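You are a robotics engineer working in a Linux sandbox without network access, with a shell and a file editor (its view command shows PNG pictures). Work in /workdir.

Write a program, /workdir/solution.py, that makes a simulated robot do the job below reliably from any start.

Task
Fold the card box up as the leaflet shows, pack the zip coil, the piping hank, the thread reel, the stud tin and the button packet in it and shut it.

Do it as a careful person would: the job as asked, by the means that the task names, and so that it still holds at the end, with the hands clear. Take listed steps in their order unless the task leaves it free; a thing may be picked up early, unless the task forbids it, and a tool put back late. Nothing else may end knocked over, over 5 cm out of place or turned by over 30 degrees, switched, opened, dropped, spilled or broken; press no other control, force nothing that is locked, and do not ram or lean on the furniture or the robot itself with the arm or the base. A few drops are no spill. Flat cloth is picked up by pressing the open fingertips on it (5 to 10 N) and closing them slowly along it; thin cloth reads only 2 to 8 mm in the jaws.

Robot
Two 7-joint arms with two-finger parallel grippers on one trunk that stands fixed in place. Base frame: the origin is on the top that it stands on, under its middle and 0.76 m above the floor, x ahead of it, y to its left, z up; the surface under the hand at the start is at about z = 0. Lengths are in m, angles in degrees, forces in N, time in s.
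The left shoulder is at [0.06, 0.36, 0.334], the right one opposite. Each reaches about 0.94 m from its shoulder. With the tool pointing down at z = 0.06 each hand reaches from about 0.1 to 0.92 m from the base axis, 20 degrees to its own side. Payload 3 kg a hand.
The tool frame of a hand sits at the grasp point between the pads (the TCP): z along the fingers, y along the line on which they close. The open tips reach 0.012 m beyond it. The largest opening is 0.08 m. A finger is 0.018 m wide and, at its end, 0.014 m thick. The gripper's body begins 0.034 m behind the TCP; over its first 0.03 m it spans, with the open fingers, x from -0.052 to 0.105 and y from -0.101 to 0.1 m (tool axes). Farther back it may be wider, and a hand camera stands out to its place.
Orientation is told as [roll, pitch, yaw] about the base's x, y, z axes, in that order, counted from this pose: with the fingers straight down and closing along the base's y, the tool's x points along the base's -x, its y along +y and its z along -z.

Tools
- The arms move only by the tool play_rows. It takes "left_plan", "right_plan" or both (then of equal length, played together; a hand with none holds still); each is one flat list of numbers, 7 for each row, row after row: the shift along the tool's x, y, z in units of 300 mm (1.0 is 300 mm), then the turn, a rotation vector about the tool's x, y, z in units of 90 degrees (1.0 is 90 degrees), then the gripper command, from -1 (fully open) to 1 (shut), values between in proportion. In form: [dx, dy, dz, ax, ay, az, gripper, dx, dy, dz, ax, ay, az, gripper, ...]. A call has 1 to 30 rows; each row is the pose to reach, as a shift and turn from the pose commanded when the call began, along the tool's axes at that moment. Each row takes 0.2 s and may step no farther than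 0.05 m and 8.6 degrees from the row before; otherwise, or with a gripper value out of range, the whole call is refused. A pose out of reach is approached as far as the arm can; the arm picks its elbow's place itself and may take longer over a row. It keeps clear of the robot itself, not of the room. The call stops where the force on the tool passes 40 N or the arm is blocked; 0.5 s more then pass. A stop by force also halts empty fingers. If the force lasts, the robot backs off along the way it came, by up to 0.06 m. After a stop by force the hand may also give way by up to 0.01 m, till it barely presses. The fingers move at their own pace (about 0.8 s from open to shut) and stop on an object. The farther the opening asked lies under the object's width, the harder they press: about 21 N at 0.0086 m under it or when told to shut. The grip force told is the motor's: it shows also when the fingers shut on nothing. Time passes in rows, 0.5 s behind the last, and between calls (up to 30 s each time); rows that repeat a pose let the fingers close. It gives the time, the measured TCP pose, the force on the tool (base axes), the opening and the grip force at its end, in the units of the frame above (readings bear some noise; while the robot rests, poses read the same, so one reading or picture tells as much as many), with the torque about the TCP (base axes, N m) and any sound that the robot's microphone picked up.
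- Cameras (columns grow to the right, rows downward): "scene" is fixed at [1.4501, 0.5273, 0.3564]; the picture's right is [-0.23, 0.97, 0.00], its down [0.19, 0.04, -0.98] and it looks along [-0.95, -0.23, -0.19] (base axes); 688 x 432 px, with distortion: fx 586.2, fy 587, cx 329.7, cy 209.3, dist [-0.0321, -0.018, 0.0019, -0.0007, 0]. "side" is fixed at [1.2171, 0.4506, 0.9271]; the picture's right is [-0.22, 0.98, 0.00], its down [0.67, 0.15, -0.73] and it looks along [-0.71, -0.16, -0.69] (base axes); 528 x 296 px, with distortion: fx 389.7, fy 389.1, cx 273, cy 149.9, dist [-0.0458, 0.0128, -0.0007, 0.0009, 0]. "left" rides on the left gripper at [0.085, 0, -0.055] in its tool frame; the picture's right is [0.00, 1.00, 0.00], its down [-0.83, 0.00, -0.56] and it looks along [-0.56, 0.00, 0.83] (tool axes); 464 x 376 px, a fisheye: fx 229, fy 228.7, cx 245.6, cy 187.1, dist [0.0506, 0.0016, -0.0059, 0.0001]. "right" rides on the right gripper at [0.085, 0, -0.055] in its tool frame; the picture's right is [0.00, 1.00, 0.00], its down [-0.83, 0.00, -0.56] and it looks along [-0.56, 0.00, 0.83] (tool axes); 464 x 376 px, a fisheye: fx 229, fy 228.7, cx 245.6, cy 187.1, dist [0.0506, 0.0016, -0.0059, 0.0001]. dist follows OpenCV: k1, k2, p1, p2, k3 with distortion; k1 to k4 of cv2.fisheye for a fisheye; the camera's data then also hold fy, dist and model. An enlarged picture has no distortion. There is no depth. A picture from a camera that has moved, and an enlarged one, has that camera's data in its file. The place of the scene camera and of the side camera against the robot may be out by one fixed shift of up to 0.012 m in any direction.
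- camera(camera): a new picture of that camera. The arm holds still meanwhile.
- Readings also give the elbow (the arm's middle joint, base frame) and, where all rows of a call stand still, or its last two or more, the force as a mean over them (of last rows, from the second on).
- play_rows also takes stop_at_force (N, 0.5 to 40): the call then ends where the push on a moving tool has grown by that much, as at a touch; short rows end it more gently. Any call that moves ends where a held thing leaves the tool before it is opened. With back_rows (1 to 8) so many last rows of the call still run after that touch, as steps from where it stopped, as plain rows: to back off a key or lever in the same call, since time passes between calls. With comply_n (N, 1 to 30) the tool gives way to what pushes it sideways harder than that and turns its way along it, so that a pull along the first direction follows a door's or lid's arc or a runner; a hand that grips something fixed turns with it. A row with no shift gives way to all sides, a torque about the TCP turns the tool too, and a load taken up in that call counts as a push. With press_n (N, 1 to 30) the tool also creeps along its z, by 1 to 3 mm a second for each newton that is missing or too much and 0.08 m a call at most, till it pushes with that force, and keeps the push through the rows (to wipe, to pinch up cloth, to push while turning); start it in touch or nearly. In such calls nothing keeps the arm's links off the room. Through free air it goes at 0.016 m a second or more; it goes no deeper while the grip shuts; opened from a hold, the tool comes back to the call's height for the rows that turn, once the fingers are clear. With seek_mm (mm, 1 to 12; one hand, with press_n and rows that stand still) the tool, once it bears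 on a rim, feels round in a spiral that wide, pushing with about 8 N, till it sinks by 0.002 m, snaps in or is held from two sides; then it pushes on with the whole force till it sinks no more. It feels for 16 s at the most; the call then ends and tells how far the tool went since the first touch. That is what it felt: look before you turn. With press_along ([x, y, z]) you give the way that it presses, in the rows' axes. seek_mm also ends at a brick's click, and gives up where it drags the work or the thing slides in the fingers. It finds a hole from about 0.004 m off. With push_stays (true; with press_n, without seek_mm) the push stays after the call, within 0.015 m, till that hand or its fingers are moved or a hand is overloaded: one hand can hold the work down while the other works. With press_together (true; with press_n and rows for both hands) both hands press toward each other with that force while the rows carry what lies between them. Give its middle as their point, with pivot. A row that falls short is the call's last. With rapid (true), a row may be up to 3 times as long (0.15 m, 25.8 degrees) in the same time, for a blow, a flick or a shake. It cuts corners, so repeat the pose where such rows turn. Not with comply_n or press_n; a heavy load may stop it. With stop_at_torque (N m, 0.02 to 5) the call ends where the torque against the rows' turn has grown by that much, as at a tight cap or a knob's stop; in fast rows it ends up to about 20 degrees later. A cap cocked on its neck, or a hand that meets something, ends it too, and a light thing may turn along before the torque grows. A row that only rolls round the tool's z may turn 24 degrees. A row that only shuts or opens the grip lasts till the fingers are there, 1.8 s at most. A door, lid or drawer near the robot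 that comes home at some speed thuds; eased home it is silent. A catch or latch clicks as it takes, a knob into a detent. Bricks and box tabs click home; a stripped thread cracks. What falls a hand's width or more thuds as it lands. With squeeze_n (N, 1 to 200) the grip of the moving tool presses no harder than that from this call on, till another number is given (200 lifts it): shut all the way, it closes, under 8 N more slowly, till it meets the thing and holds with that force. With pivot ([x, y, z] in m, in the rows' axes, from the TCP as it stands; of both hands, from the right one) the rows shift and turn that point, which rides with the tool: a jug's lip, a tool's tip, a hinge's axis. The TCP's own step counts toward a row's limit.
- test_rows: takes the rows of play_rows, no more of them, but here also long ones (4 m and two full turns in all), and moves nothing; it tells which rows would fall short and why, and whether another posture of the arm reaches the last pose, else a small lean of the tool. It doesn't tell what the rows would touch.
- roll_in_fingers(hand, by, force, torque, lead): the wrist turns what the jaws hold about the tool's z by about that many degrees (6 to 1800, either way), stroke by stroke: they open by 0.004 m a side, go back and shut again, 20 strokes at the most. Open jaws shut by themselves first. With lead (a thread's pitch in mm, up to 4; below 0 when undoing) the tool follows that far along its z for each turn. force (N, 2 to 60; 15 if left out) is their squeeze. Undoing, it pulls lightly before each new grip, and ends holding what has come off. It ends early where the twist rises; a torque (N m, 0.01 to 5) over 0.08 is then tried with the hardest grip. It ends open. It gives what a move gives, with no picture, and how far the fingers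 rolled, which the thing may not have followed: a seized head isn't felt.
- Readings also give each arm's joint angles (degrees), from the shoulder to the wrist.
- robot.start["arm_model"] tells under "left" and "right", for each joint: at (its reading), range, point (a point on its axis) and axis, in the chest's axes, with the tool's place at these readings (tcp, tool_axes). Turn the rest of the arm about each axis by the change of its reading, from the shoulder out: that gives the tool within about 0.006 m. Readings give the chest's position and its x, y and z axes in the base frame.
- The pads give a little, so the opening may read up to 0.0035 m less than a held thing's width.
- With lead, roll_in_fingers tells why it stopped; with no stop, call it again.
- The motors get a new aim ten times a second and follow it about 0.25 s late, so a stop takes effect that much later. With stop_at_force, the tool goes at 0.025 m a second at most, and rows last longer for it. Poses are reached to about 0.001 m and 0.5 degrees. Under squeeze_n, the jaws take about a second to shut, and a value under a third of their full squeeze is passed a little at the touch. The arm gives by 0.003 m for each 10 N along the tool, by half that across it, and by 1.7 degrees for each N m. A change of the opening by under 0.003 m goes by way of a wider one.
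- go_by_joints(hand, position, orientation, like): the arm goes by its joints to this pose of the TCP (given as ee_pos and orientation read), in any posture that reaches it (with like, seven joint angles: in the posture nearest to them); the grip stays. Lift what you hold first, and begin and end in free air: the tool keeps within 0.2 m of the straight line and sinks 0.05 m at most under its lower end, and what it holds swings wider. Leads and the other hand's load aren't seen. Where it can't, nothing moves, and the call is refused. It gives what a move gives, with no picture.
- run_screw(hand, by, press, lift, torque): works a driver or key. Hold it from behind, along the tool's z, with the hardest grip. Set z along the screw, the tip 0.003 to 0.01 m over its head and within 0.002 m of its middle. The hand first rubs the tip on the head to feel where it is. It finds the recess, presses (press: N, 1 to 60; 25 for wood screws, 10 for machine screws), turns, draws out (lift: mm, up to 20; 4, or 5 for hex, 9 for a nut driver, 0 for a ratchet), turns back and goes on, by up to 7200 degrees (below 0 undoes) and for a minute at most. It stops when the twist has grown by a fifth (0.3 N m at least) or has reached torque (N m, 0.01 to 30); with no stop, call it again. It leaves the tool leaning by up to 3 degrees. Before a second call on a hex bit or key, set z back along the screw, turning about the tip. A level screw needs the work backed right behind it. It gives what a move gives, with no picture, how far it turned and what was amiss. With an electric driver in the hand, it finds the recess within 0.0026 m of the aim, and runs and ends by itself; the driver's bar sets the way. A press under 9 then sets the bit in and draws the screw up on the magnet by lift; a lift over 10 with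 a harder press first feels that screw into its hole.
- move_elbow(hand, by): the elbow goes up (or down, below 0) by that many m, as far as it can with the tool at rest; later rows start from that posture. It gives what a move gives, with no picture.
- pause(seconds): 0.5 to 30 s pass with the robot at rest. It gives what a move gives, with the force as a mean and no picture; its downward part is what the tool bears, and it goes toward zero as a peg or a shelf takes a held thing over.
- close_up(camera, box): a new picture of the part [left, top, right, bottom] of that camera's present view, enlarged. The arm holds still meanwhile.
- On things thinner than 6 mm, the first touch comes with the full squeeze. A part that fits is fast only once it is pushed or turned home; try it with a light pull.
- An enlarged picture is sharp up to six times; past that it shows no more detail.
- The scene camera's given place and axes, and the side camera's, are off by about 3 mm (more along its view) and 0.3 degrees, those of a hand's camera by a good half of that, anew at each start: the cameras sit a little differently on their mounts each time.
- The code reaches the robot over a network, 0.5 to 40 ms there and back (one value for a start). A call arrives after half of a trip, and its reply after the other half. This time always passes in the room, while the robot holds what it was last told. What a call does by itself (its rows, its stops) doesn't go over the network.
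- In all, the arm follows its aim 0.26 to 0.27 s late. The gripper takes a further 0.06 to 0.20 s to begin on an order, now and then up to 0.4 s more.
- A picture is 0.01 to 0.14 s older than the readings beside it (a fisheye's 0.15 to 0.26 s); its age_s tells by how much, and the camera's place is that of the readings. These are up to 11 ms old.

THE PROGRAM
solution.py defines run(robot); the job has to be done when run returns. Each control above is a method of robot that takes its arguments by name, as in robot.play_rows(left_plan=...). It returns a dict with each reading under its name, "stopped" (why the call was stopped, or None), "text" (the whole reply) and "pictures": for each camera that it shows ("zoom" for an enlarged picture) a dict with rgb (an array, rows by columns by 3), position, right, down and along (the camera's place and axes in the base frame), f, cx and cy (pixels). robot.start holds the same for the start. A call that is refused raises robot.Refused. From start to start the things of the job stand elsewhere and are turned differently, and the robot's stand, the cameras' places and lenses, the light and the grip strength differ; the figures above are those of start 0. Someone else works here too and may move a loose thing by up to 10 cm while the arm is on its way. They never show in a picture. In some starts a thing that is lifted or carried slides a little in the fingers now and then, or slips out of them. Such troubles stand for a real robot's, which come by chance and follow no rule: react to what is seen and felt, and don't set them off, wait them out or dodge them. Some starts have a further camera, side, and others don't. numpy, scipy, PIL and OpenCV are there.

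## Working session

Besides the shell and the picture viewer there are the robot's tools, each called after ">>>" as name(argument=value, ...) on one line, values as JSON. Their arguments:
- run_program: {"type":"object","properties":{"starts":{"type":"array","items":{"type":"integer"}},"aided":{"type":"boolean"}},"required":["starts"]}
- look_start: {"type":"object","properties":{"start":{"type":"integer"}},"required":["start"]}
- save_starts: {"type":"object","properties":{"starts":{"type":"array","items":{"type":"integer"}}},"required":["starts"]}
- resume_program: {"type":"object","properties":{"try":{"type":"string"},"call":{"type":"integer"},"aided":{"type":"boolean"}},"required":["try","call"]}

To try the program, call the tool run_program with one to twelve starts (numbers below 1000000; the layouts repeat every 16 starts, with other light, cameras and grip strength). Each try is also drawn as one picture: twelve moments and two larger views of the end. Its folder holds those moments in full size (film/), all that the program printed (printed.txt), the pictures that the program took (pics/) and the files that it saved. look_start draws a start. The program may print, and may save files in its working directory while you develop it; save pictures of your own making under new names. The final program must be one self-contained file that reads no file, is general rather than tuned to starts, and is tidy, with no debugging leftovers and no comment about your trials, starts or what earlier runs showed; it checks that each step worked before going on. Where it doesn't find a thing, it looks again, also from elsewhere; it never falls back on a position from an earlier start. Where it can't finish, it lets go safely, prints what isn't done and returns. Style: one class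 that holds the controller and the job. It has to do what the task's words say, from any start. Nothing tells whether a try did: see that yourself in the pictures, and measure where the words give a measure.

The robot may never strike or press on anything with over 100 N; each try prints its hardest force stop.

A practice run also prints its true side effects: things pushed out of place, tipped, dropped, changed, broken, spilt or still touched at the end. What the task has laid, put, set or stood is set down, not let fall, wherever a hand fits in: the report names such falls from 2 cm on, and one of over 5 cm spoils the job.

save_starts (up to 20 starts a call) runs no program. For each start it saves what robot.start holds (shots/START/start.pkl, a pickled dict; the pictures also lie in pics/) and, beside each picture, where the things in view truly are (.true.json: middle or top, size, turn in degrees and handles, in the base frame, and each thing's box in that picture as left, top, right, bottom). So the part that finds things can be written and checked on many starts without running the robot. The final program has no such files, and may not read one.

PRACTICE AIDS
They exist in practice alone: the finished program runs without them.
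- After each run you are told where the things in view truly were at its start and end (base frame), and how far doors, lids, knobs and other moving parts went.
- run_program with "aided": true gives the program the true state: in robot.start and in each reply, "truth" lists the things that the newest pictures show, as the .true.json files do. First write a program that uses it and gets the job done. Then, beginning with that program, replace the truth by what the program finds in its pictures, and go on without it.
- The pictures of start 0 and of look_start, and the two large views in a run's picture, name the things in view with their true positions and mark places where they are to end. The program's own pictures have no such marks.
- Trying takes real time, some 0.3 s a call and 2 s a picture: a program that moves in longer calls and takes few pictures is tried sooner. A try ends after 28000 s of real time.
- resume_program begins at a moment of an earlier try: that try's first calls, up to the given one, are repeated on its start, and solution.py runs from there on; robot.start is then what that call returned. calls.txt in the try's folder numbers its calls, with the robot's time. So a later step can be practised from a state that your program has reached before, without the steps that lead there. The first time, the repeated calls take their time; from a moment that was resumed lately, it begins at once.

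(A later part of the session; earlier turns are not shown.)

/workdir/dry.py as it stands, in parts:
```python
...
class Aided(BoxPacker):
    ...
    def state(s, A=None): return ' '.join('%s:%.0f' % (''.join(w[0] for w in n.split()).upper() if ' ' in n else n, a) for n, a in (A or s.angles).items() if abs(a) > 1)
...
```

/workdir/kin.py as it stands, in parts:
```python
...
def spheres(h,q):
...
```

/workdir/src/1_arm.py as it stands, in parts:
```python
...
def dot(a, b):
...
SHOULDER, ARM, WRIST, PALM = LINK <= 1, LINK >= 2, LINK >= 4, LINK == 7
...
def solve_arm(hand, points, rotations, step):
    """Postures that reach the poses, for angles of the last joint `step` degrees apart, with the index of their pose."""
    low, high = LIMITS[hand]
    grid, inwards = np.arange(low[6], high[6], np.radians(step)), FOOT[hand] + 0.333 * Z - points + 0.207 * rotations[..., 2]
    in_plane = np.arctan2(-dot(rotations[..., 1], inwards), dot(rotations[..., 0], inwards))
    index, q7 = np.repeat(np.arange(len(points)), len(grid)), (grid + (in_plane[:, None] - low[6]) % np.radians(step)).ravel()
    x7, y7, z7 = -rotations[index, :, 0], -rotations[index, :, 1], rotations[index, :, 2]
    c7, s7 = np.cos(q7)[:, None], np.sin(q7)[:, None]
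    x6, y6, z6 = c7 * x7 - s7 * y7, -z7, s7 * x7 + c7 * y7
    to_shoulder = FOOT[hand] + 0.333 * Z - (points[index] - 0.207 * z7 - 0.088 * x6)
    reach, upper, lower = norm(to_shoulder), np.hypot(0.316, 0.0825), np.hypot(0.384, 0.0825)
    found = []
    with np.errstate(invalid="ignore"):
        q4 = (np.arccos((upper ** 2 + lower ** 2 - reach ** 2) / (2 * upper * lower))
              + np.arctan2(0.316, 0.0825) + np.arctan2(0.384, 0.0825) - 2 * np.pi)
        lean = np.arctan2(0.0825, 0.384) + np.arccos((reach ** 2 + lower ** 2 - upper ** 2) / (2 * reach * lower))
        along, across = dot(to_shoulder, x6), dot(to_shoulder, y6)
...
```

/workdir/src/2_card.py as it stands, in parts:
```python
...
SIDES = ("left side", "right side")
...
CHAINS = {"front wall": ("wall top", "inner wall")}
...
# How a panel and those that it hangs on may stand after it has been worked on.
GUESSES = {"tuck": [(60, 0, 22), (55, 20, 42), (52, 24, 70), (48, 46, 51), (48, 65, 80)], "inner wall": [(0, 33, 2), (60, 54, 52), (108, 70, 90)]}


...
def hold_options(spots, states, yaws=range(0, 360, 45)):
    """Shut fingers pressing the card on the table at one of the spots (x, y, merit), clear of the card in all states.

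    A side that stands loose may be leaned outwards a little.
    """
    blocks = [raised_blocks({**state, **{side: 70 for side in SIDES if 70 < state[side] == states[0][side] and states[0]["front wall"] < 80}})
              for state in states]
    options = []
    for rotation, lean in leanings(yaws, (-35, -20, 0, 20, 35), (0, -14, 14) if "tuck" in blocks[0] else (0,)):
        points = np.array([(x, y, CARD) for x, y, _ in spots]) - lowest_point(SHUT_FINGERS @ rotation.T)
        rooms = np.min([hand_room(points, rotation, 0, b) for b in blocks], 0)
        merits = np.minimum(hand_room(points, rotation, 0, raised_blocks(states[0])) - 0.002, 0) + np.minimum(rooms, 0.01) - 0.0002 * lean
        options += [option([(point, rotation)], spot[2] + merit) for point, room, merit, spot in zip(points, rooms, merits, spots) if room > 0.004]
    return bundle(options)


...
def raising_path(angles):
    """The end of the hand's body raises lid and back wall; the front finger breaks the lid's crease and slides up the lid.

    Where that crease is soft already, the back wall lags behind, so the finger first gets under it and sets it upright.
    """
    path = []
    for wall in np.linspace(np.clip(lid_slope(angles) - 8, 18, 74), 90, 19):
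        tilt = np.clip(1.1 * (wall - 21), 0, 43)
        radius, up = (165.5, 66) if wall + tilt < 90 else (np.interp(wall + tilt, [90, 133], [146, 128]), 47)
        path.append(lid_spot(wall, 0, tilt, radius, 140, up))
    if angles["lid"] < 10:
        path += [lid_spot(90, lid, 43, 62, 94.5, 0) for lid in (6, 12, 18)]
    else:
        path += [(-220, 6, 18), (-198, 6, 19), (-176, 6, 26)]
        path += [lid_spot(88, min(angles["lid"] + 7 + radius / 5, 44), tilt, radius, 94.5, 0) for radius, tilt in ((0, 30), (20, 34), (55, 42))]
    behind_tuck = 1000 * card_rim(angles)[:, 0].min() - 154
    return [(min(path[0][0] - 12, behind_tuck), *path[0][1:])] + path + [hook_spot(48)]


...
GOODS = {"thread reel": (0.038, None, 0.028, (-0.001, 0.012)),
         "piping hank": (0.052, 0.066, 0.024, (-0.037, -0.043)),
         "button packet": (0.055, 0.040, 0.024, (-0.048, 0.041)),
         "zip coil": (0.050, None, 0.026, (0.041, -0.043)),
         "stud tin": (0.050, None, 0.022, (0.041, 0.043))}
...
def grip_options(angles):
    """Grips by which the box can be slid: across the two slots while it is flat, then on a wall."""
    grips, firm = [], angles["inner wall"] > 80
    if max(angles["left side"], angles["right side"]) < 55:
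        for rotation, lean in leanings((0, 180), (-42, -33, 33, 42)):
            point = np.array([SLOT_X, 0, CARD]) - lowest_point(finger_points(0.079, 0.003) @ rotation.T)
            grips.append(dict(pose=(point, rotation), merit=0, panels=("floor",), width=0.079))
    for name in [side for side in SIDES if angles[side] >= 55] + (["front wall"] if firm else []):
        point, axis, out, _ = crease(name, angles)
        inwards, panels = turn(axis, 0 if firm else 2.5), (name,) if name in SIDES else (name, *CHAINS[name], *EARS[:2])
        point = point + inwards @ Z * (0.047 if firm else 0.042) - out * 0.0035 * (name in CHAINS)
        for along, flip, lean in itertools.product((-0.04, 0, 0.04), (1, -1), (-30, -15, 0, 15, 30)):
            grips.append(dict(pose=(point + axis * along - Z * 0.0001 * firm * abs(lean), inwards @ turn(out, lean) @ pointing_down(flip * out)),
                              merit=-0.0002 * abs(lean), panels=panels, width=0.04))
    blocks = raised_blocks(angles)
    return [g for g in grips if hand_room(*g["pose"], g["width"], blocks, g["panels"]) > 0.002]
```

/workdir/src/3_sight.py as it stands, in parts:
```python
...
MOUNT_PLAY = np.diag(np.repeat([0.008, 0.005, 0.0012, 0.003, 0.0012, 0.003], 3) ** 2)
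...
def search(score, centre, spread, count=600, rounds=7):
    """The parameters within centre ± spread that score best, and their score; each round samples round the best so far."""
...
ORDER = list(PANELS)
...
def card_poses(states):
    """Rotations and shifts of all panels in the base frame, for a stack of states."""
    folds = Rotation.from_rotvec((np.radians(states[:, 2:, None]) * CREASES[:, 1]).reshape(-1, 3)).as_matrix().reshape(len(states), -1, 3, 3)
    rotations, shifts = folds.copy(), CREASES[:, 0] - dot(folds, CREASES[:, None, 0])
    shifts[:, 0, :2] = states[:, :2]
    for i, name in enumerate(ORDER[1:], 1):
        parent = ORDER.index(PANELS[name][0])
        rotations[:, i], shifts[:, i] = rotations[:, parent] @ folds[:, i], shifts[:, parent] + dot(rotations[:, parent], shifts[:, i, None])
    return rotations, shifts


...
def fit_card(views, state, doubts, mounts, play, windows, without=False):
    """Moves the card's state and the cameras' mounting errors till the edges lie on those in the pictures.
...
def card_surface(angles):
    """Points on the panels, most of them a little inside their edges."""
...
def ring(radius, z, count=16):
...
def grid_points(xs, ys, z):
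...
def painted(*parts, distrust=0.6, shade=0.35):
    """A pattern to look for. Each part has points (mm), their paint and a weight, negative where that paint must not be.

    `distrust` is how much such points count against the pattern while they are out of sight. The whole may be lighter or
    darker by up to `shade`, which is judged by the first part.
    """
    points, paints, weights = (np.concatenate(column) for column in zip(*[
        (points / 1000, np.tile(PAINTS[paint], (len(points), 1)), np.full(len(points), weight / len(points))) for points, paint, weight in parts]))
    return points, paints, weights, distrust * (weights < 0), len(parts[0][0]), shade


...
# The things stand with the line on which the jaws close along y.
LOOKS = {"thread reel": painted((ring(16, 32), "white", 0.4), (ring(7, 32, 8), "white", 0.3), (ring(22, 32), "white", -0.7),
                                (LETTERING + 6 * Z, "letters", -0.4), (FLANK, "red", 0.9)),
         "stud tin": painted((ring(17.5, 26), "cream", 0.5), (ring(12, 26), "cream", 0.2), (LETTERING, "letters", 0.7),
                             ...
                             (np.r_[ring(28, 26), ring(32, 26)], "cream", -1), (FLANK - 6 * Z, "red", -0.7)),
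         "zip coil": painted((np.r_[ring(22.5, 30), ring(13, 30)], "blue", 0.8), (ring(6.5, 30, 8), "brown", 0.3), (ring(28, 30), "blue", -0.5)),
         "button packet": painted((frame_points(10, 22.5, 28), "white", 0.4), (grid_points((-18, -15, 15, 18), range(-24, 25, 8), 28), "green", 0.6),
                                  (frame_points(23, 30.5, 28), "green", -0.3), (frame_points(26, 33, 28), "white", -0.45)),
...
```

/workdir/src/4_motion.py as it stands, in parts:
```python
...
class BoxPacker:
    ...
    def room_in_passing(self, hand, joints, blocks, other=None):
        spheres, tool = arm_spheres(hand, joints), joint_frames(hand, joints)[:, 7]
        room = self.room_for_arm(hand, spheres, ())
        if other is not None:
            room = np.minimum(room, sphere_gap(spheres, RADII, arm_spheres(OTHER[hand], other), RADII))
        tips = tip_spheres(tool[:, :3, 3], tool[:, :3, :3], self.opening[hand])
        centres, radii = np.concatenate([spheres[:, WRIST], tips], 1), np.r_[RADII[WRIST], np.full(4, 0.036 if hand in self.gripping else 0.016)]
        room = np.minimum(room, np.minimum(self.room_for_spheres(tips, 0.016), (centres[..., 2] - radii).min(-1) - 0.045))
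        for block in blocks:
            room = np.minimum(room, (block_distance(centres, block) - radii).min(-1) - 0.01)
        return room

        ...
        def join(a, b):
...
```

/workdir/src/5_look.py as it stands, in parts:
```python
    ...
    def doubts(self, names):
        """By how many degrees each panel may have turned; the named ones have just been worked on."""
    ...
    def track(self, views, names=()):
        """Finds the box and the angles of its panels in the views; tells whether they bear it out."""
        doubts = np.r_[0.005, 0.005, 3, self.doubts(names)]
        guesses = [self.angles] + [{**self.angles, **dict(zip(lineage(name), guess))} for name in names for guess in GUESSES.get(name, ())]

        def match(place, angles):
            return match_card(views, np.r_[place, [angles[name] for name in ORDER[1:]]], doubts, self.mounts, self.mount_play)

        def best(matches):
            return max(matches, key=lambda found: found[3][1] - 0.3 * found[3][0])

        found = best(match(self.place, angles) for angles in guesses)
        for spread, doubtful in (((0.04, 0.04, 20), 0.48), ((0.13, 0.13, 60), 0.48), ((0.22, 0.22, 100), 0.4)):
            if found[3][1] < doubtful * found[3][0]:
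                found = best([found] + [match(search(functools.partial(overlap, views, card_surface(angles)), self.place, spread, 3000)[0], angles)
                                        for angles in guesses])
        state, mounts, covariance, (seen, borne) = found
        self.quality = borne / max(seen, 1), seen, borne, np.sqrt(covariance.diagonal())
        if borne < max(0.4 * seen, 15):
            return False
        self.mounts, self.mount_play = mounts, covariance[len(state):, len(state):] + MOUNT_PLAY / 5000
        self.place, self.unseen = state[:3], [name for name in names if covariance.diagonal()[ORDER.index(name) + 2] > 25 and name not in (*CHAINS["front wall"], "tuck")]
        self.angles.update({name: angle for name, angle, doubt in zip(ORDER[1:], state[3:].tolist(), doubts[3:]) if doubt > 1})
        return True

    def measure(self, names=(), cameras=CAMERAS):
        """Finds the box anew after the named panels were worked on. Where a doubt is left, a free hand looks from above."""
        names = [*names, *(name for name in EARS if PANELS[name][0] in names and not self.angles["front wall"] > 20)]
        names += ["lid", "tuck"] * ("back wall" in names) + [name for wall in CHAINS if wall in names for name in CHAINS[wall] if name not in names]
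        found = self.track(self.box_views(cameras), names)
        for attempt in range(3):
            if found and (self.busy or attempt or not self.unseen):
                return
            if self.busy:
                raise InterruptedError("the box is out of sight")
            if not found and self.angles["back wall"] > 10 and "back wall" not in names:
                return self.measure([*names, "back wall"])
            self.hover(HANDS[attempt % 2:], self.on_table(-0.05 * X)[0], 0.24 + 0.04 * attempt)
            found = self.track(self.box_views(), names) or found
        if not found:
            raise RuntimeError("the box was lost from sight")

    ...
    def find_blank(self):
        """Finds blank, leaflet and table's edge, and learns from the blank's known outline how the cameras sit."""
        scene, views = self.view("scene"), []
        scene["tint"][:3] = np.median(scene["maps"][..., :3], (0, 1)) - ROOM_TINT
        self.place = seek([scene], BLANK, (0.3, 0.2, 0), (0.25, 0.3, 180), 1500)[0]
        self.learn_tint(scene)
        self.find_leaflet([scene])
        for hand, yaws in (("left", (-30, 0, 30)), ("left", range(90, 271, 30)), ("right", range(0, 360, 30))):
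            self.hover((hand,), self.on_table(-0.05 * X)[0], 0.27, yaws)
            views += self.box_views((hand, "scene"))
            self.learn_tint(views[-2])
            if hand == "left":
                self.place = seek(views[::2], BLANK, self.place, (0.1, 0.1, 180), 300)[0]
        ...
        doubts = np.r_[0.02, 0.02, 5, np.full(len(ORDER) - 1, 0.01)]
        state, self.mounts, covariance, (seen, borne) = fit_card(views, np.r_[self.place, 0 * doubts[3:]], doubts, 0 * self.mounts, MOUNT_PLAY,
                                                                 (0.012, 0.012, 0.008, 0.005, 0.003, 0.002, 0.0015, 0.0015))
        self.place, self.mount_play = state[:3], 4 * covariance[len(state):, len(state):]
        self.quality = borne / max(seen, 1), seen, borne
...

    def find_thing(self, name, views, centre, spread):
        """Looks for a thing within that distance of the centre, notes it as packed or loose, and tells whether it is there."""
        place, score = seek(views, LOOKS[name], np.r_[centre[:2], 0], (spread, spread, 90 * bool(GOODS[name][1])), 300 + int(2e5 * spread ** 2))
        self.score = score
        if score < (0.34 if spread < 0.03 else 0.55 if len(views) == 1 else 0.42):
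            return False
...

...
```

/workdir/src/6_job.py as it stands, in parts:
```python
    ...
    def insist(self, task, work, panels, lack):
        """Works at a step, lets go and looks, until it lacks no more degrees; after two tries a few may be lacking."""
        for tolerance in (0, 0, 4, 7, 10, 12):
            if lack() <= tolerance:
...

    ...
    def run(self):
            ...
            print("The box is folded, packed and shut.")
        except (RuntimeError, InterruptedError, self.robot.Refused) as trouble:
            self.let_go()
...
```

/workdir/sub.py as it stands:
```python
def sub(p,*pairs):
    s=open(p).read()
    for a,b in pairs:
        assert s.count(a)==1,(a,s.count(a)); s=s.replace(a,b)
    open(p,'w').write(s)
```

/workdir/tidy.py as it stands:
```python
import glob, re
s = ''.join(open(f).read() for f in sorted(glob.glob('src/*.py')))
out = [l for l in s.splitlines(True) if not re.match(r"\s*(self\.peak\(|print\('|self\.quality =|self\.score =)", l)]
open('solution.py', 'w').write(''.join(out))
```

```bash
cd /workdir && python3 - <<'E'
from sub import sub
sub('src/2_card.py',
 ('(48, 65, 80)], "inner wall"', '(48, 65, 80)],\n           "inner wall"'),
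 ('for side in SIDES if 70 < state[side] == states[0][side] and states[0]["front wall"] < 80}})\n              for state in states]',
  'for side in SIDES if 70 < state[side] == states[0][side]\n                                         and states[0]["front wall"] < 80}}) for state in states]'),
 ('spot[2] + merit) for point, room', 'spot[2] + merit)\n                    for point, room'),
 ('radius, 94.5, 0) for radius, tilt in ((0, 30)', 'radius, 94.5, 0)\n                 for radius, tilt in ((0, 30)'),
 ('firm * abs(lean), inwards @', 'firm * abs(lean),\n                                    inwards @'))
sub('src/3_sight.py',
 ('.reshape(-1, 3)).as_matrix().reshape(len(states), -1, 3, 3)', '.reshape(-1, 3))\n    folds = folds.as_matrix().reshape(len(states), -1, 3, 3)'),
 ('rotations[:, i], shifts[:, i] = rotations[:, parent] @ folds[:, i], shifts[:, parent] + dot(rotations[:, parent], shifts[:, i, None])',
  'shifts[:, i] = shifts[:, parent] + dot(rotations[:, parent], shifts[:, i, None])\n        rotations[:, i] = rotations[:, parent] @ folds[:, i]'),
 ('weight / len(points))) for points, paint', 'weight / len(points)))\n        for points, paint'),
 ('"brown", 0.3), (ring(28, 30), "blue", -0.5))', '"brown", 0.3),\n                             (ring(28, 30), "blue", -0.5))'),
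 ('"white", 0.4), (grid_points((-18', '"white", 0.4),\n                                  (grid_points((-18'))
sub('src/4_motion.py', ('centres, radii = np.concatenate([spheres[:, WRIST], tips], 1), np.r_', 'centres = np.concatenate([spheres[:, WRIST], tips], 1)\n        radii = np.r_'))
sub('src/5_look.py',
 ('''                found = best([found] + [match(search(functools.partial(overlap, views, card_surface(angles)), self.place, spread, 3000)[0], angles)
                                        for angles in guesses])
''', '''                places = [search(functools.partial(overlap, views, card_surface(angles)), self.place, spread, 3000)[0]
                          for angles in guesses]
                found = best([found, *map(match, places, guesses)])
'''),
 ('self.place, self.unseen = state[:3], [name for name in names if covariance.diagonal()[ORDER.index(name) + 2] > 25 and name',
  'self.place = state[:3]\n        self.unseen = [name for name in names if covariance.diagonal()[ORDER.index(name) + 2] > 25\n                       and name'),
 ('("back wall" in names) + [name for wall in CHAINS if wall in names for name in CHAINS[wall] if name not in names]',
  '("back wall" in names)\n        names += [name for wall in CHAINS if wall in names for name in CHAINS[wall] if name not in names]'),
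 ('''fit_card(views, np.r_[self.place, 0 * doubts[3:]], doubts, 0 * self.mounts, MOUNT_PLAY,
                                                                 (0.012''', '''fit_card(
            views, np.r_[self.place, 0 * doubts[3:]], doubts, 0 * self.mounts, MOUNT_PLAY,
            (0.012'''),
 ('90 * bool(GOODS[name][1])), 300 + int(', '90 * bool(GOODS[name][1])),\n                            300 + int('))
sub('src/1_arm.py', ('x6, y6, z6 = c7 * x7 - s7 * y7, -z7, s7 * x7 + c7 * y7', 'x6, y6 = c7 * x7 - s7 * y7, -z7'))
sub('src/6_job.py', ('(0, 0, 4, 7, 10, 12)', '(0, 0, 4, 7, 10, 10, 10, 12)'),
 ('except (RuntimeError, InterruptedError, self.robot.Refused) as trouble', 'except Exception as trouble'))
E
python3 tidy.py && python3 - <<'E'
import ast,difflib
a,b=(ast.unparse(ast.parse(open(f).read())).splitlines() for f in ('old/solution_080.py','solution.py'))
print('\n'.join(l[:210] for l in difflib.unified_diff(a,b,n=0,lineterm='') if l[0] in '+-'))
E
sed -n 111,123p src/3_sight.py; awk 'length>140' solution.py | wc -l
```

```text
--- 
+++ 
-    x6, y6, z6 = (c7 * x7 - s7 * y7, -z7, s7 * x7 + c7 * y7)
+    x6, y6 = (c7 * x7 - s7 * y7, -z7)
-    folds = Rotation.from_rotvec((np.radians(states[:, 2:, None]) * CREASES[:, 1]).reshape(-1, 3)).as_matrix().reshape(len(states), -1, 3, 3)
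+    folds = Rotation.from_rotvec((np.radians(states[:, 2:, None]) * CREASES[:, 1]).reshape(-1, 3))
+    folds = folds.as_matrix().reshape(len(states), -1, 3, 3)
-        rotations[:, i], shifts[:, i] = (rotations[:, parent] @ folds[:, i], shifts[:, parent] + dot(rotations[:, parent], shifts[:, i, None]))
+        shifts[:, i] = shifts[:, parent] + dot(rotations[:, parent], shifts[:, i, None])
+        rotations[:, i] = rotations[:, parent] @ folds[:, i]
-        centres, radii = (np.concatenate([spheres[:, WRIST], tips], 1), np.r_[RADII[WRIST], np.full(4, 0.036 if hand in self.gripping else 0.016)])
+        centres = np.concatenate([spheres[:, WRIST], tips], 1)
+        radii = np.r_[RADII[WRIST], np.full(4, 0.036 if hand in self.gripping else 0.016)]
-                found = best([found] + [match(search(functools.partial(overlap, views, card_surface(angles)), self.place, spread, 3000)[0], angles) for angles in guesses])
+                places = [search(functools.partial(overlap, views, card_surface(angles)), self.place, spread, 3000)[0] for angles in guesses]
+                found = best([found, *map(match, places, guesses)])
-        self.place, self.unseen = (state[:3], [name for name in names if covariance.diagonal()[ORDER.index(name) + 2] > 25 and name not in (*CHAINS['front wall'], 'tuck')])
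+        self.place = state[:3]
+        self.unseen = [name for name in names if covariance.diagonal()[ORDER.index(name) + 2] > 25 and name not in (*CHAINS['front wall'], 'tuck')]
-        names += ['lid', 'tuck'] * ('back wall' in names) + [name for wall in CHAINS if wall in names for name in CHAINS[wall] if name not in names]
+        names += ['lid', 'tuck'] * ('back wall' in names)
+        names += [name for wall in CHAINS if wall in names for name in CHAINS[wall] if name not in names]
-        for tolerance in (0, 0, 4, 7, 10, 12):
+        for tolerance in (0, 0, 4, 7, 10, 10, 10, 12):
-        except (RuntimeError, InterruptedError, self.robot.Refused) as trouble:
+        except Exception as trouble:
def card_poses(states):
    """Rotations and shifts of all panels in the base frame, for a stack of states."""
    folds = Rotation.from_rotvec((np.radians(states[:, 2:, None]) * CREASES[:, 1]).reshape(-1, 3))
    folds = folds.as_matrix().reshape(len(states), -1, 3, 3)
    rotations, shifts = folds.copy(), CREASES[:, 0] - dot(folds, CREASES[:, None, 0])
    shifts[:, 0, :2] = states[:, :2]
    for i, name in enumerate(ORDER[1:], 1):
        parent = ORDER.index(PANELS[name][0])
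        shifts[:, i] = shifts[:, parent] + dot(rotations[:, parent], shifts[:, i, None])
        rotations[:, i] = rotations[:, parent] @ folds[:, i]
    return rotations, shifts


0
```

>>> run_program(starts=[117,121,125,126,127,128,131,133,137,139,141,142])

```text
start 117: the program ran to its end; ended at 1045 s after 707 calls; force stops 1, the hardest at 40 N; side effects: none; picture: runs/081_start117/film.png
truly, at the start (base frame, m): card box middle [0.252, 0.215, 0.002], turned 62.0 degrees; zip coil middle [0.52, 0.127, 0.017], turned 2.0 degrees; card box inside top [0.25, 0.216, 0.003], turned 62.0 degrees; piping hank middle [0.517, 0.217, 0.016], turned 2.0 degrees; thread reel middle [0.594, 0.169, 0.018], turned 2.0 degrees; stud tin middle [0.589, 0.279, 0.015], turned 2.0 degrees; button packet middle [0.513, 0.312, 0.016], turned 2.0 degrees; leaflet middle [0.313, -0.113, 0.133], turned 166.0 degrees; card box inner wall middle [0.405, 0.136, 0.002], turned to -0.0 degrees (shut 90.0, open 0.0); card box wall top middle [0.379, 0.149, 0.002], turned to -0.0 degrees (shut 90.0, open 0.0); notions tray middle [0.553, 0.218, 0.006], turned 2.0 degrees; card box front wall middle [0.352, 0.163, 0.002], turned to -0.0 degrees (shut 90.0, open 0.0); card box left front ear middle [0.292, 0.05, 0.002], turned to -0.0 degrees (shut 90.0, open 0.0); card box right front ear middle [0.411, 0.277, 0.002], turned to -0.0 degrees (shut 90.0, open 0.0); card box right side middle [0.311, 0.329, 0.002], turned to 0.0 degrees (shut 90.0, open 0.0); card box left side middle [0.193, 0.102, 0.002], turned to 0.0 degrees (shut 90.0, open 0.0)
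truly, at the end (base frame, m): card box middle [0.309, 0.128, 0.002], turned -83.0 degrees; zip coil middle [0.266, 0.166, 0.016], turned 129.0 degrees; card box inside top [0.311, 0.128, 0.003], turned -83.0 degrees; piping hank middle [0.341, 0.175, 0.015], turned 96.0 degrees; thread reel middle [0.313, 0.117, 0.017], turned 144.0 degrees; stud tin middle [0.275, 0.081, 0.014], turned 159.0 degrees; button packet middle [0.364, 0.091, 0.015], turned 97.0 degrees; card box lid middle [0.316, 0.129, 0.051], turned to 94.6 degrees (shut 90.0, open 0.0); card box wall top middle [0.226, 0.118, 0.055], turned to 80.4 degrees (shut 90.0, open 0.0); card box inner wall middle [0.23, 0.119, 0.03], turned to 98.7 degrees (shut 90.0, open 0.0); card box back wall middle [0.396, 0.138, 0.028], turned to 87.7 degrees (shut 90.0, open 0.0); card box left lid wing middle [0.303, 0.224, 0.03], turned to 91.4 degrees (shut 90.0, open 0.0); card box right lid wing middle [0.325, 0.032, 0.03], turned to 90.8 degrees (shut 90.0, open 0.0); card box front wall middle [0.223, 0.118, 0.028], turned to 89.5 degrees (shut 90.0, open 0.0); card box left side middle [0.297, 0.229, 0.028], turned to 90.1 degrees (shut 90.0, open 0.0); card box right side middle [0.321, 0.028, 0.028], turned to 90.7 degrees (shut 90.0, open 0.0)
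truly, parts that move: card box inner wall turns from 90 (shut) to 0 (open) degrees: -0 at the start, -0.7 to 110.5 on the way, 98.7 at the end; card box wall top turns from 90 (shut) to 0 (open) degrees: -0 at the start, -0.1 to 97.4 on the way, 80.4 at the end; card box front wall turns from 90 (shut) to 0 (open) degrees: -0 at the start, -2.4 to 90.5 on the way, 89.5 at the end; card box left front ear turns from 90 (shut) to 0 (open) degrees: -0 at the start, -62.2 to 148.5 on the way, 89.6 at the end; card box right front ear turns from 90 (shut) to 0 (open) degrees: -0 at the start, -75.1 to 150.2 on the way, 89.6 at the end; card box right side turns from 90 (shut) to 0 (open) degrees: 0 at the start, 0 to 161.8 on the way, 90.7 at the end; card box left side turns from 90 (shut) to 0 (open) degrees: 0 at the start, 0 to 158.6 on the way, 90.1 at the end; card box left back ear turns from 90 (shut) to 0 (open) degrees: 0 at the start, -70.3 to 172 on the way, 89.5 at the end
fold the left side
fold the right side
fold the left front ear
fold the right front ear
fold the left back ear
fold the right back ear
fold the front wall
fold the inner wall
fold the tuck
fold the left wing
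fold the right wing
fold the right wing
fold the back wall
pack the thread reel
pack the button packet
pack the piping hank
pack the stud tin
pack the zip coil
shut the lid
The box is folded, packed and shut.

start 121: the program ran to its end; ended at 981 s after 675 calls; force stops 4, the hardest at 41 N; side effects: none; picture: runs/081_start121/film.png
truly, at the start (base frame, m): card box middle [0.23, 0.189, 0.002], turned 89.0 degrees; zip coil middle [0.608, 0.345, 0.017], turned 177.0 degrees; card box inside top [0.228, 0.189, 0.003], turned 89.0 degrees; piping hank middle [0.604, 0.255, 0.016], turned 177.0 degrees; thread reel middle [0.53, 0.308, 0.018], turned 177.0 degrees; stud tin middle [0.527, 0.198, 0.015], turned 177.0 degrees; button packet middle [0.599, 0.16, 0.016], turned 177.0 degrees; leaflet middle [0.377, -0.113, 0.133], turned -165.0 degrees; card box right front ear middle [0.344, 0.316, 0.002], turned to -0.0 degrees (shut 90.0, open 0.0); card box left front ear middle [0.341, 0.06, 0.002], turned to -0.0 degrees (shut 90.0, open 0.0); card box inner wall middle [0.403, 0.188, 0.002], turned to -0.0 degrees (shut 90.0, open 0.0); notions tray middle [0.568, 0.257, 0.006], turned 177.0 degrees; card box right side middle [0.231, 0.317, 0.002], turned to 0.0 degrees (shut 90.0, open 0.0); card box wall top middle [0.373, 0.188, 0.002], turned to -0.0 degrees (shut 90.0, open 0.0); card box front wall middle [0.343, 0.188, 0.002], turned to -0.0 degrees (shut 90.0, open 0.0); card box right back ear middle [0.119, 0.318, 0.002], turned to 0.0 degrees (shut 90.0, open 0.0)
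truly, at the end (base frame, m): card box middle [0.328, 0.304, 0.002], turned -29.0 degrees; zip coil middle [0.272, 0.292, 0.016], turned 13.0 degrees; card box inside top [0.328, 0.306, 0.003], turned -29.0 degrees; piping hank middle [0.309, 0.358, 0.015], turned -29.0 degrees; thread reel middle [0.342, 0.304, 0.017], turned 27.0 degrees; stud tin middle [0.344, 0.248, 0.014], turned 13.0 degrees; button packet middle [0.392, 0.326, 0.015], turned -30.0 degrees; card box wall top middle [0.287, 0.232, 0.055], turned to 82.1 degrees (shut 90.0, open 0.0); card box front wall middle [0.285, 0.229, 0.028], turned to 89.5 degrees (shut 90.0, open 0.0); card box inner wall middle [0.288, 0.235, 0.029], turned to 97.1 degrees (shut 90.0, open 0.0); card box lid flap middle [0.291, 0.239, 0.026], turned to 85.2 degrees (shut 90.0, open 0.0); card box left front ear middle [0.224, 0.267, 0.028], turned to 89.6 degrees (shut 90.0, open 0.0); card box right front ear middle [0.349, 0.196, 0.028], turned to 89.6 degrees (shut 90.0, open 0.0); card box lid middle [0.331, 0.311, 0.051], turned to 94.6 degrees (shut 90.0, open 0.0); card box right lid wing middle [0.412, 0.262, 0.031], turned to 96.5 degrees (shut 90.0, open 0.0); card box right back ear middle [0.431, 0.342, 0.028], turned to 89.5 degrees (shut 90.0, open 0.0)
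truly, parts that move: card box right front ear turns from 90 (shut) to 0 (open) degrees: -0 at the start, -47.5 to 150.3 on the way, 89.6 at the end; card box left front ear turns from 90 (shut) to 0 (open) degrees: -0 at the start, -73.6 to 149.9 on the way, 89.6 at the end; card box inner wall turns from 90 (shut) to 0 (open) degrees: -0 at the start, -0.5 to 109.6 on the way, 97.1 at the end; card box right side turns from 90 (shut) to 0 (open) degrees: 0 at the start, 0 to 153.5 on the way, 89.9 at the end; card box wall top turns from 90 (shut) to 0 (open) degrees: -0 at the start, -0 to 98 on the way, 82.1 at the end; card box front wall turns from 90 (shut) to 0 (open) degrees: -0 at the start, -0.3 to 90.4 on the way, 89.5 at the end; card box right back ear turns from 90 (shut) to 0 (open) degrees: 0 at the start, -53.5 to 172 on the way, 89.5 at the end; card box left side turns from 90 (shut) to 0 (open) degrees: 0 at the start, 0 to 160.8 on the way, 90.1 at the end
fold the left side
fold the left side
fold the left side
fold the right side
fold the left front ear
fold the right front ear
fold the left back ear
fold the right back ear
fold the front wall
fold the front wall
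fold the inner wall
fold the tuck
fold the left wing
fold the right wing
fold the back wall
pack the thread reel
pack the button packet
pack the stud tin
pack the piping hank
pack the zip coil
shut the lid
The box is folded, packed and shut.

start 125: the program ran to its end; ended at 985 s after 649 calls; force stops 0; side effects: none; picture: runs/081_start125/film.png
truly, at the start (base frame, m): card box middle [0.302, 0.236, 0.002], turned 93.0 degrees; zip coil middle [0.623, 0.38, 0.017], turned -142.0 degrees; card box inside top [0.3, 0.236, 0.003], turned 93.0 degrees; piping hank middle [0.678, 0.309, 0.016], turned -142.0 degrees; thread reel middle [0.588, 0.302, 0.018], turned -142.0 degrees; stud tin middle [0.657, 0.217, 0.015], turned -142.0 degrees; button packet middle [0.737, 0.234, 0.016], turned -142.0 degrees; iron heat dial middle [0.92, 0.015, 0.087], turned to 0.0 degrees (shut 0.0, open 270.0); swivel cord sleeve middle [0.92, -0.108, 0.094], turned to 0.0 degrees (shut 0.0, open 360.0); leaflet middle [0.381, -0.038, 0.133], turned -167.0 degrees; iron middle [0.92, 0.03, 0.084], turned -90.0 degrees; card box right front ear middle [0.408, 0.37, 0.002], turned to -0.0 degrees (shut 90.0, open 0.0); iron rest middle [0.92, 0.035, 0.004], turned 90.0 degrees; card box left front ear middle [0.421, 0.114, 0.002], turned to -0.0 degrees (shut 90.0, open 0.0); card box right side middle [0.295, 0.364, 0.002], turned to 0.0 degrees (shut 90.0, open 0.0); notions tray middle [0.65, 0.287, 0.006], turned -142.0 degrees
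truly, at the end (base frame, m): card box middle [0.372, 0.364, 0.002], turned -30.0 degrees; zip coil middle [0.315, 0.35, 0.016], turned 83.0 degrees; card box inside top [0.373, 0.366, 0.003], turned -30.0 degrees; piping hank middle [0.354, 0.419, 0.015], turned -29.0 degrees; thread reel middle [0.384, 0.358, 0.017], turned 68.0 degrees; stud tin middle [0.391, 0.307, 0.014], turned 68.0 degrees; button packet middle [0.434, 0.386, 0.015], turned -31.0 degrees; card box lid middle [0.376, 0.37, 0.051], turned to 94.6 degrees (shut 90.0, open 0.0); card box wall top middle [0.331, 0.292, 0.055], turned to 81.3 degrees (shut 90.0, open 0.0); card box back wall middle [0.415, 0.441, 0.028], turned to 87.8 degrees (shut 90.0, open 0.0); card box inner wall middle [0.333, 0.295, 0.029], turned to 97.8 degrees (shut 90.0, open 0.0); card box lid flap middle [0.335, 0.299, 0.026], turned to 85.2 degrees (shut 90.0, open 0.0); card box right lid wing middle [0.457, 0.322, 0.031], turned to 96.6 degrees (shut 90.0, open 0.0); card box left lid wing middle [0.29, 0.416, 0.03], turned to 91.4 degrees (shut 90.0, open 0.0); card box front wall middle [0.329, 0.289, 0.028], turned to 89.5 degrees (shut 90.0, open 0.0); card box left side middle [0.284, 0.414, 0.028], turned to 89.8 degrees (shut 90.0, open 0.0)
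truly, parts that move: iron heat dial turns from 0 (shut) to 270 (open) degrees: 0 at the start, 0 to 0 on the way, 0 at the end; swivel cord sleeve turns from 0 (shut) to 360 (open) degrees: 0 at the start, 0 to 0 on the way, 0 at the end; card box right front ear turns from 90 (shut) to 0 (open) degrees: -0 at the start, -65.5 to 148.6 on the way, 89.6 at the end; card box left front ear turns from 90 (shut) to 0 (open) degrees: -0 at the start, -70.9 to 149.4 on the way, 89.6 at the end; card box right side turns from 90 (shut) to 0 (open) degrees: 0 at the start, 0 to 159.8 on the way, 90.5 at the end; card box left side turns from 90 (shut) to 0 (open) degrees: 0 at the start, 0 to 158.7 on the way, 89.8 at the end; card box left back ear turns from 90 (shut) to 0 (open) degrees: 0 at the start, -63.4 to 172 on the way, 89.5 at the end; card box back wall turns from 90 (shut) to 0 (open) degrees: -0 at the start, -2.6 to 90.6 on the way, 87.8 at the end
fold the left side
fold the right side
fold the left front ear
fold the right front ear
fold the left back ear
fold the right back ear
fold the front wall
fold the inner wall
fold the tuck
fold the left wing
fold the right wing
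fold the back wall
pack the thread reel
pack the button packet
pack the piping hank
pack the stud tin
pack the zip coil
shut the lid
The box is folded, packed and shut.

start 126: the program ran to its end; ended at 896 s after 597 calls; force stops 0; side effects: none; picture: runs/081_start126/film.png
truly, at the start (base frame, m): card box middle [0.271, 0.178, 0.002], turned 73.0 degrees; zip coil middle [0.681, 0.176, 0.017], turned 39.0 degrees; card box inside top [0.269, 0.179, 0.003], turned 73.0 degrees; piping hank middle [0.625, 0.246, 0.016], turned 39.0 degrees; thread reel middle [0.715, 0.254, 0.018], turned 39.0 degrees; stud tin middle [0.645, 0.339, 0.015], turned 39.0 degrees; button packet middle [0.565, 0.32, 0.016], turned 39.0 degrees; iron heat dial middle [0.92, -0.035, 0.087], turned to 0.0 degrees (shut 0.0, open 270.0); swivel cord sleeve middle [0.92, -0.158, 0.094], turned to 0.0 degrees (shut 0.0, open 360.0); iron middle [0.92, -0.02, 0.084], turned -90.0 degrees; card box right front ear middle [0.415, 0.268, 0.002], turned to -0.0 degrees (shut 90.0, open 0.0); iron rest middle [0.92, -0.015, 0.004], turned 90.0 degrees; card box right side middle [0.308, 0.301, 0.002], turned to 0.0 degrees (shut 90.0, open 0.0); notions tray middle [0.653, 0.268, 0.006], turned 39.0 degrees; card box inner wall middle [0.436, 0.128, 0.002], turned to -0.0 degrees (shut 90.0, open 0.0); leaflet middle [0.328, -0.099, 0.133], turned -174.0 degrees
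truly, at the end (base frame, m): card box middle [0.355, 0.199, 0.002], turned -48.0 degrees; zip coil middle [0.295, 0.203, 0.016], turned 171.0 degrees; card box inside top [0.356, 0.201, 0.003], turned -48.0 degrees; piping hank middle [0.351, 0.253, 0.015], turned 133.0 degrees; thread reel middle [0.373, 0.181, 0.017], turned 174.0 degrees; stud tin middle [0.353, 0.138, 0.014], turned -145.0 degrees; button packet middle [0.418, 0.2, 0.015], turned -48.0 degrees; card box wall top middle [0.293, 0.143, 0.055], turned to 86.1 degrees (shut 90.0, open 0.0); card box front wall middle [0.291, 0.141, 0.028], turned to 89.5 degrees (shut 90.0, open 0.0); card box inner wall middle [0.296, 0.146, 0.029], turned to 93.1 degrees (shut 90.0, open 0.0); card box lid flap middle [0.3, 0.149, 0.026], turned to 85.2 degrees (shut 90.0, open 0.0); card box left front ear middle [0.245, 0.196, 0.028], turned to 89.6 degrees (shut 90.0, open 0.0); card box right front ear middle [0.342, 0.09, 0.028], turned to 89.6 degrees (shut 90.0, open 0.0); card box lid middle [0.36, 0.204, 0.051], turned to 94.6 degrees (shut 90.0, open 0.0); leaflet middle [0.328, -0.099, 0.133], turned -175.0 degrees; card box back wall middle [0.42, 0.259, 0.028], turned to 87.7 degrees (shut 90.0, open 0.0)
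truly, parts that move: iron heat dial turns from 0 (shut) to 270 (open) degrees: 0 at the start, 0 to 0 on the way, 0 at the end; swivel cord sleeve turns from 0 (shut) to 360 (open) degrees: 0 at the start, 0 to 0 on the way, 0 at the end; card box right front ear turns from 90 (shut) to 0 (open) degrees: -0 at the start, -71 to 144.6 on the way, 89.6 at the end; card box right side turns from 90 (shut) to 0 (open) degrees: 0 at the start, 0 to 158.8 on the way, 89.9 at the end; card box inner wall turns from 90 (shut) to 0 (open) degrees: -0 at the start, -1.2 to 110.6 on the way, 93.1 at the end; card box left side turns from 90 (shut) to 0 (open) degrees: 0 at the start, 0 to 160.6 on the way, 90 at the end; card box back wall turns from 90 (shut) to 0 (open) degrees: -0 at the start, -1 to 90.6 on the way, 87.7 at the end; card box front wall turns from 90 (shut) to 0 (open) degrees: -0 at the start, -2.4 to 90.5 on the way, 89.5 at the end
fold the left side
fold the right side
fold the left front ear
fold the right front ear
fold the left back ear
fold the right back ear
fold the front wall
fold the inner wall
fold the tuck
fold the left wing
fold the right wing
fold the back wall
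pack the thread reel
pack the stud tin
pack the zip coil
pack the piping hank
pack the button packet
shut the lid
The box is folded, packed and shut.

start 127: the program ran to its end; ended at 940 s after 621 calls; force stops 1, the hardest at 41 N; side effects: none; picture: runs/081_start127/film.png
truly, at the start (base frame, m): card box middle [0.228, 0.276, 0.002], turned 93.0 degrees; zip coil middle [0.563, 0.291, 0.017], turned -143.0 degrees; card box inside top [0.226, 0.276, 0.003], turned 93.0 degrees; piping hank middle [0.617, 0.219, 0.016], turned -143.0 degrees; thread reel middle [0.526, 0.214, 0.018], turned -143.0 degrees; stud tin middle [0.594, 0.127, 0.015], turned -143.0 degrees; button packet middle [0.674, 0.143, 0.016], turned -143.0 degrees; leaflet middle [0.344, -0.152, 0.133], turned -161.0 degrees; notions tray middle [0.588, 0.197, 0.006], turned -143.0 degrees; card box right front ear middle [0.333, 0.41, 0.002], turned to -0.0 degrees (shut 90.0, open 0.0); card box left front ear middle [0.347, 0.154, 0.002], turned to -0.0 degrees (shut 90.0, open 0.0); iron heat dial middle [0.87, -0.035, 0.087], turned to 0.0 degrees (shut 0.0, open 270.0); card box inner wall middle [0.4, 0.285, 0.002], turned to -0.0 degrees (shut 90.0, open 0.0); card box wall top middle [0.371, 0.284, 0.002], turned to -0.0 degrees (shut 90.0, open 0.0); swivel cord sleeve middle [0.87, -0.158, 0.094], turned to 0.0 degrees (shut 0.0, open 360.0); card box front wall middle [0.341, 0.282, 0.002], turned to -0.0 degrees (shut 90.0, open 0.0)
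truly, at the end (base frame, m): card box middle [0.357, 0.32, 0.002], turned -36.0 degrees; zip coil middle [0.298, 0.312, 0.016], turned 32.0 degrees; card box inside top [0.358, 0.321, 0.003], turned -36.0 degrees; piping hank middle [0.343, 0.375, 0.015], turned -36.0 degrees; thread reel middle [0.369, 0.309, 0.017], turned -71.0 degrees; stud tin middle [0.367, 0.259, 0.014], turned -43.0 degrees; button packet middle [0.417, 0.335, 0.015], turned 144.0 degrees; card box wall top middle [0.308, 0.252, 0.055], turned to 85.7 degrees (shut 90.0, open 0.0); card box front wall middle [0.306, 0.249, 0.028], turned to 89.5 degrees (shut 90.0, open 0.0); card box inner wall middle [0.311, 0.255, 0.029], turned to 93.5 degrees (shut 90.0, open 0.0); card box lid flap middle [0.313, 0.259, 0.026], turned to 85.2 degrees (shut 90.0, open 0.0); card box left front ear middle [0.25, 0.294, 0.028], turned to 89.6 degrees (shut 90.0, open 0.0); card box right front ear middle [0.367, 0.21, 0.028], turned to 89.6 degrees (shut 90.0, open 0.0); card box lid middle [0.361, 0.326, 0.051], turned to 94.6 degrees (shut 90.0, open 0.0); card box back wall middle [0.408, 0.391, 0.028], turned to 87.8 degrees (shut 90.0, open 0.0); card box right lid wing middle [0.437, 0.268, 0.031], turned to 94.1 degrees (shut 90.0, open 0.0)
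truly, parts that move: card box right front ear turns from 90 (shut) to 0 (open) degrees: -0 at the start, -48.4 to 149.5 on the way, 89.6 at the end; card box left front ear turns from 90 (shut) to 0 (open) degrees: -0 at the start, -61 to 149.8 on the way, 89.6 at the end; iron heat dial turns from 0 (shut) to 270 (open) degrees: 0 at the start, 0 to 0 on the way, 0 at the end; card box inner wall turns from 90 (shut) to 0 (open) degrees: -0 at the start, -1.1 to 108.5 on the way, 93.5 at the end; card box wall top turns from 90 (shut) to 0 (open) degrees: -0 at the start, -0.1 to 97 on the way, 85.7 at the end; swivel cord sleeve turns from 0 (shut) to 360 (open) degrees: 0 at the start, 0 to 0 on the way, 0 at the end; card box front wall turns from 90 (shut) to 0 (open) degrees: -0 at the start, -2.2 to 90.6 on the way, 89.5 at the end; card box left side turns from 90 (shut) to 0 (open) degrees: 0 at the start, 0 to 158 on the way, 89.8 at the end
fold the left side
fold the right side
fold the left front ear
fold the right front ear
fold the left back ear
fold the right back ear
fold the front wall
fold the inner wall
fold the tuck
fold the left wing
fold the right wing
fold the back wall
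pack the thread reel
pack the stud tin
pack the button packet
pack the piping hank
pack the zip coil
shut the lid
The box is folded, packed and shut.

start 128: the program ran to its end; ended at 1012 s after 669 calls; force stops 0; side effects: none; picture: runs/081_start128/film.png
truly, at the start (base frame, m): card box middle [0.252, 0.255, 0.002], turned 87.0 degrees; zip coil middle [0.609, 0.349, 0.017], turned 171.0 degrees; card box inside top [0.251, 0.255, 0.003], turned 87.0 degrees; piping hank middle [0.595, 0.26, 0.016], turned 171.0 degrees; thread reel middle [0.528, 0.322, 0.018], turned 171.0 degrees; stud tin middle [0.512, 0.213, 0.015], turned 171.0 degrees; button packet middle [0.58, 0.166, 0.016], turned 171.0 degrees; card box right front ear middle [0.371, 0.377, 0.002], turned to -0.0 degrees (shut 90.0, open 0.0); card box left front ear middle [0.359, 0.122, 0.002], turned to -0.0 degrees (shut 90.0, open 0.0); card box right side middle [0.258, 0.383, 0.002], turned to 0.0 degrees (shut 90.0, open 0.0); card box inner wall middle [0.425, 0.247, 0.002], turned to -0.0 degrees (shut 90.0, open 0.0); card box wall top middle [0.395, 0.248, 0.002], turned to -0.0 degrees (shut 90.0, open 0.0); leaflet middle [0.301, -0.117, 0.133], turned 172.0 degrees; notions tray middle [0.559, 0.266, 0.006], turned 171.0 degrees; card box front wall middle [0.366, 0.249, 0.002], turned to -0.0 degrees (shut 90.0, open 0.0); card box right back ear middle [0.146, 0.388, 0.002], turned to 0.0 degrees (shut 90.0, open 0.0)
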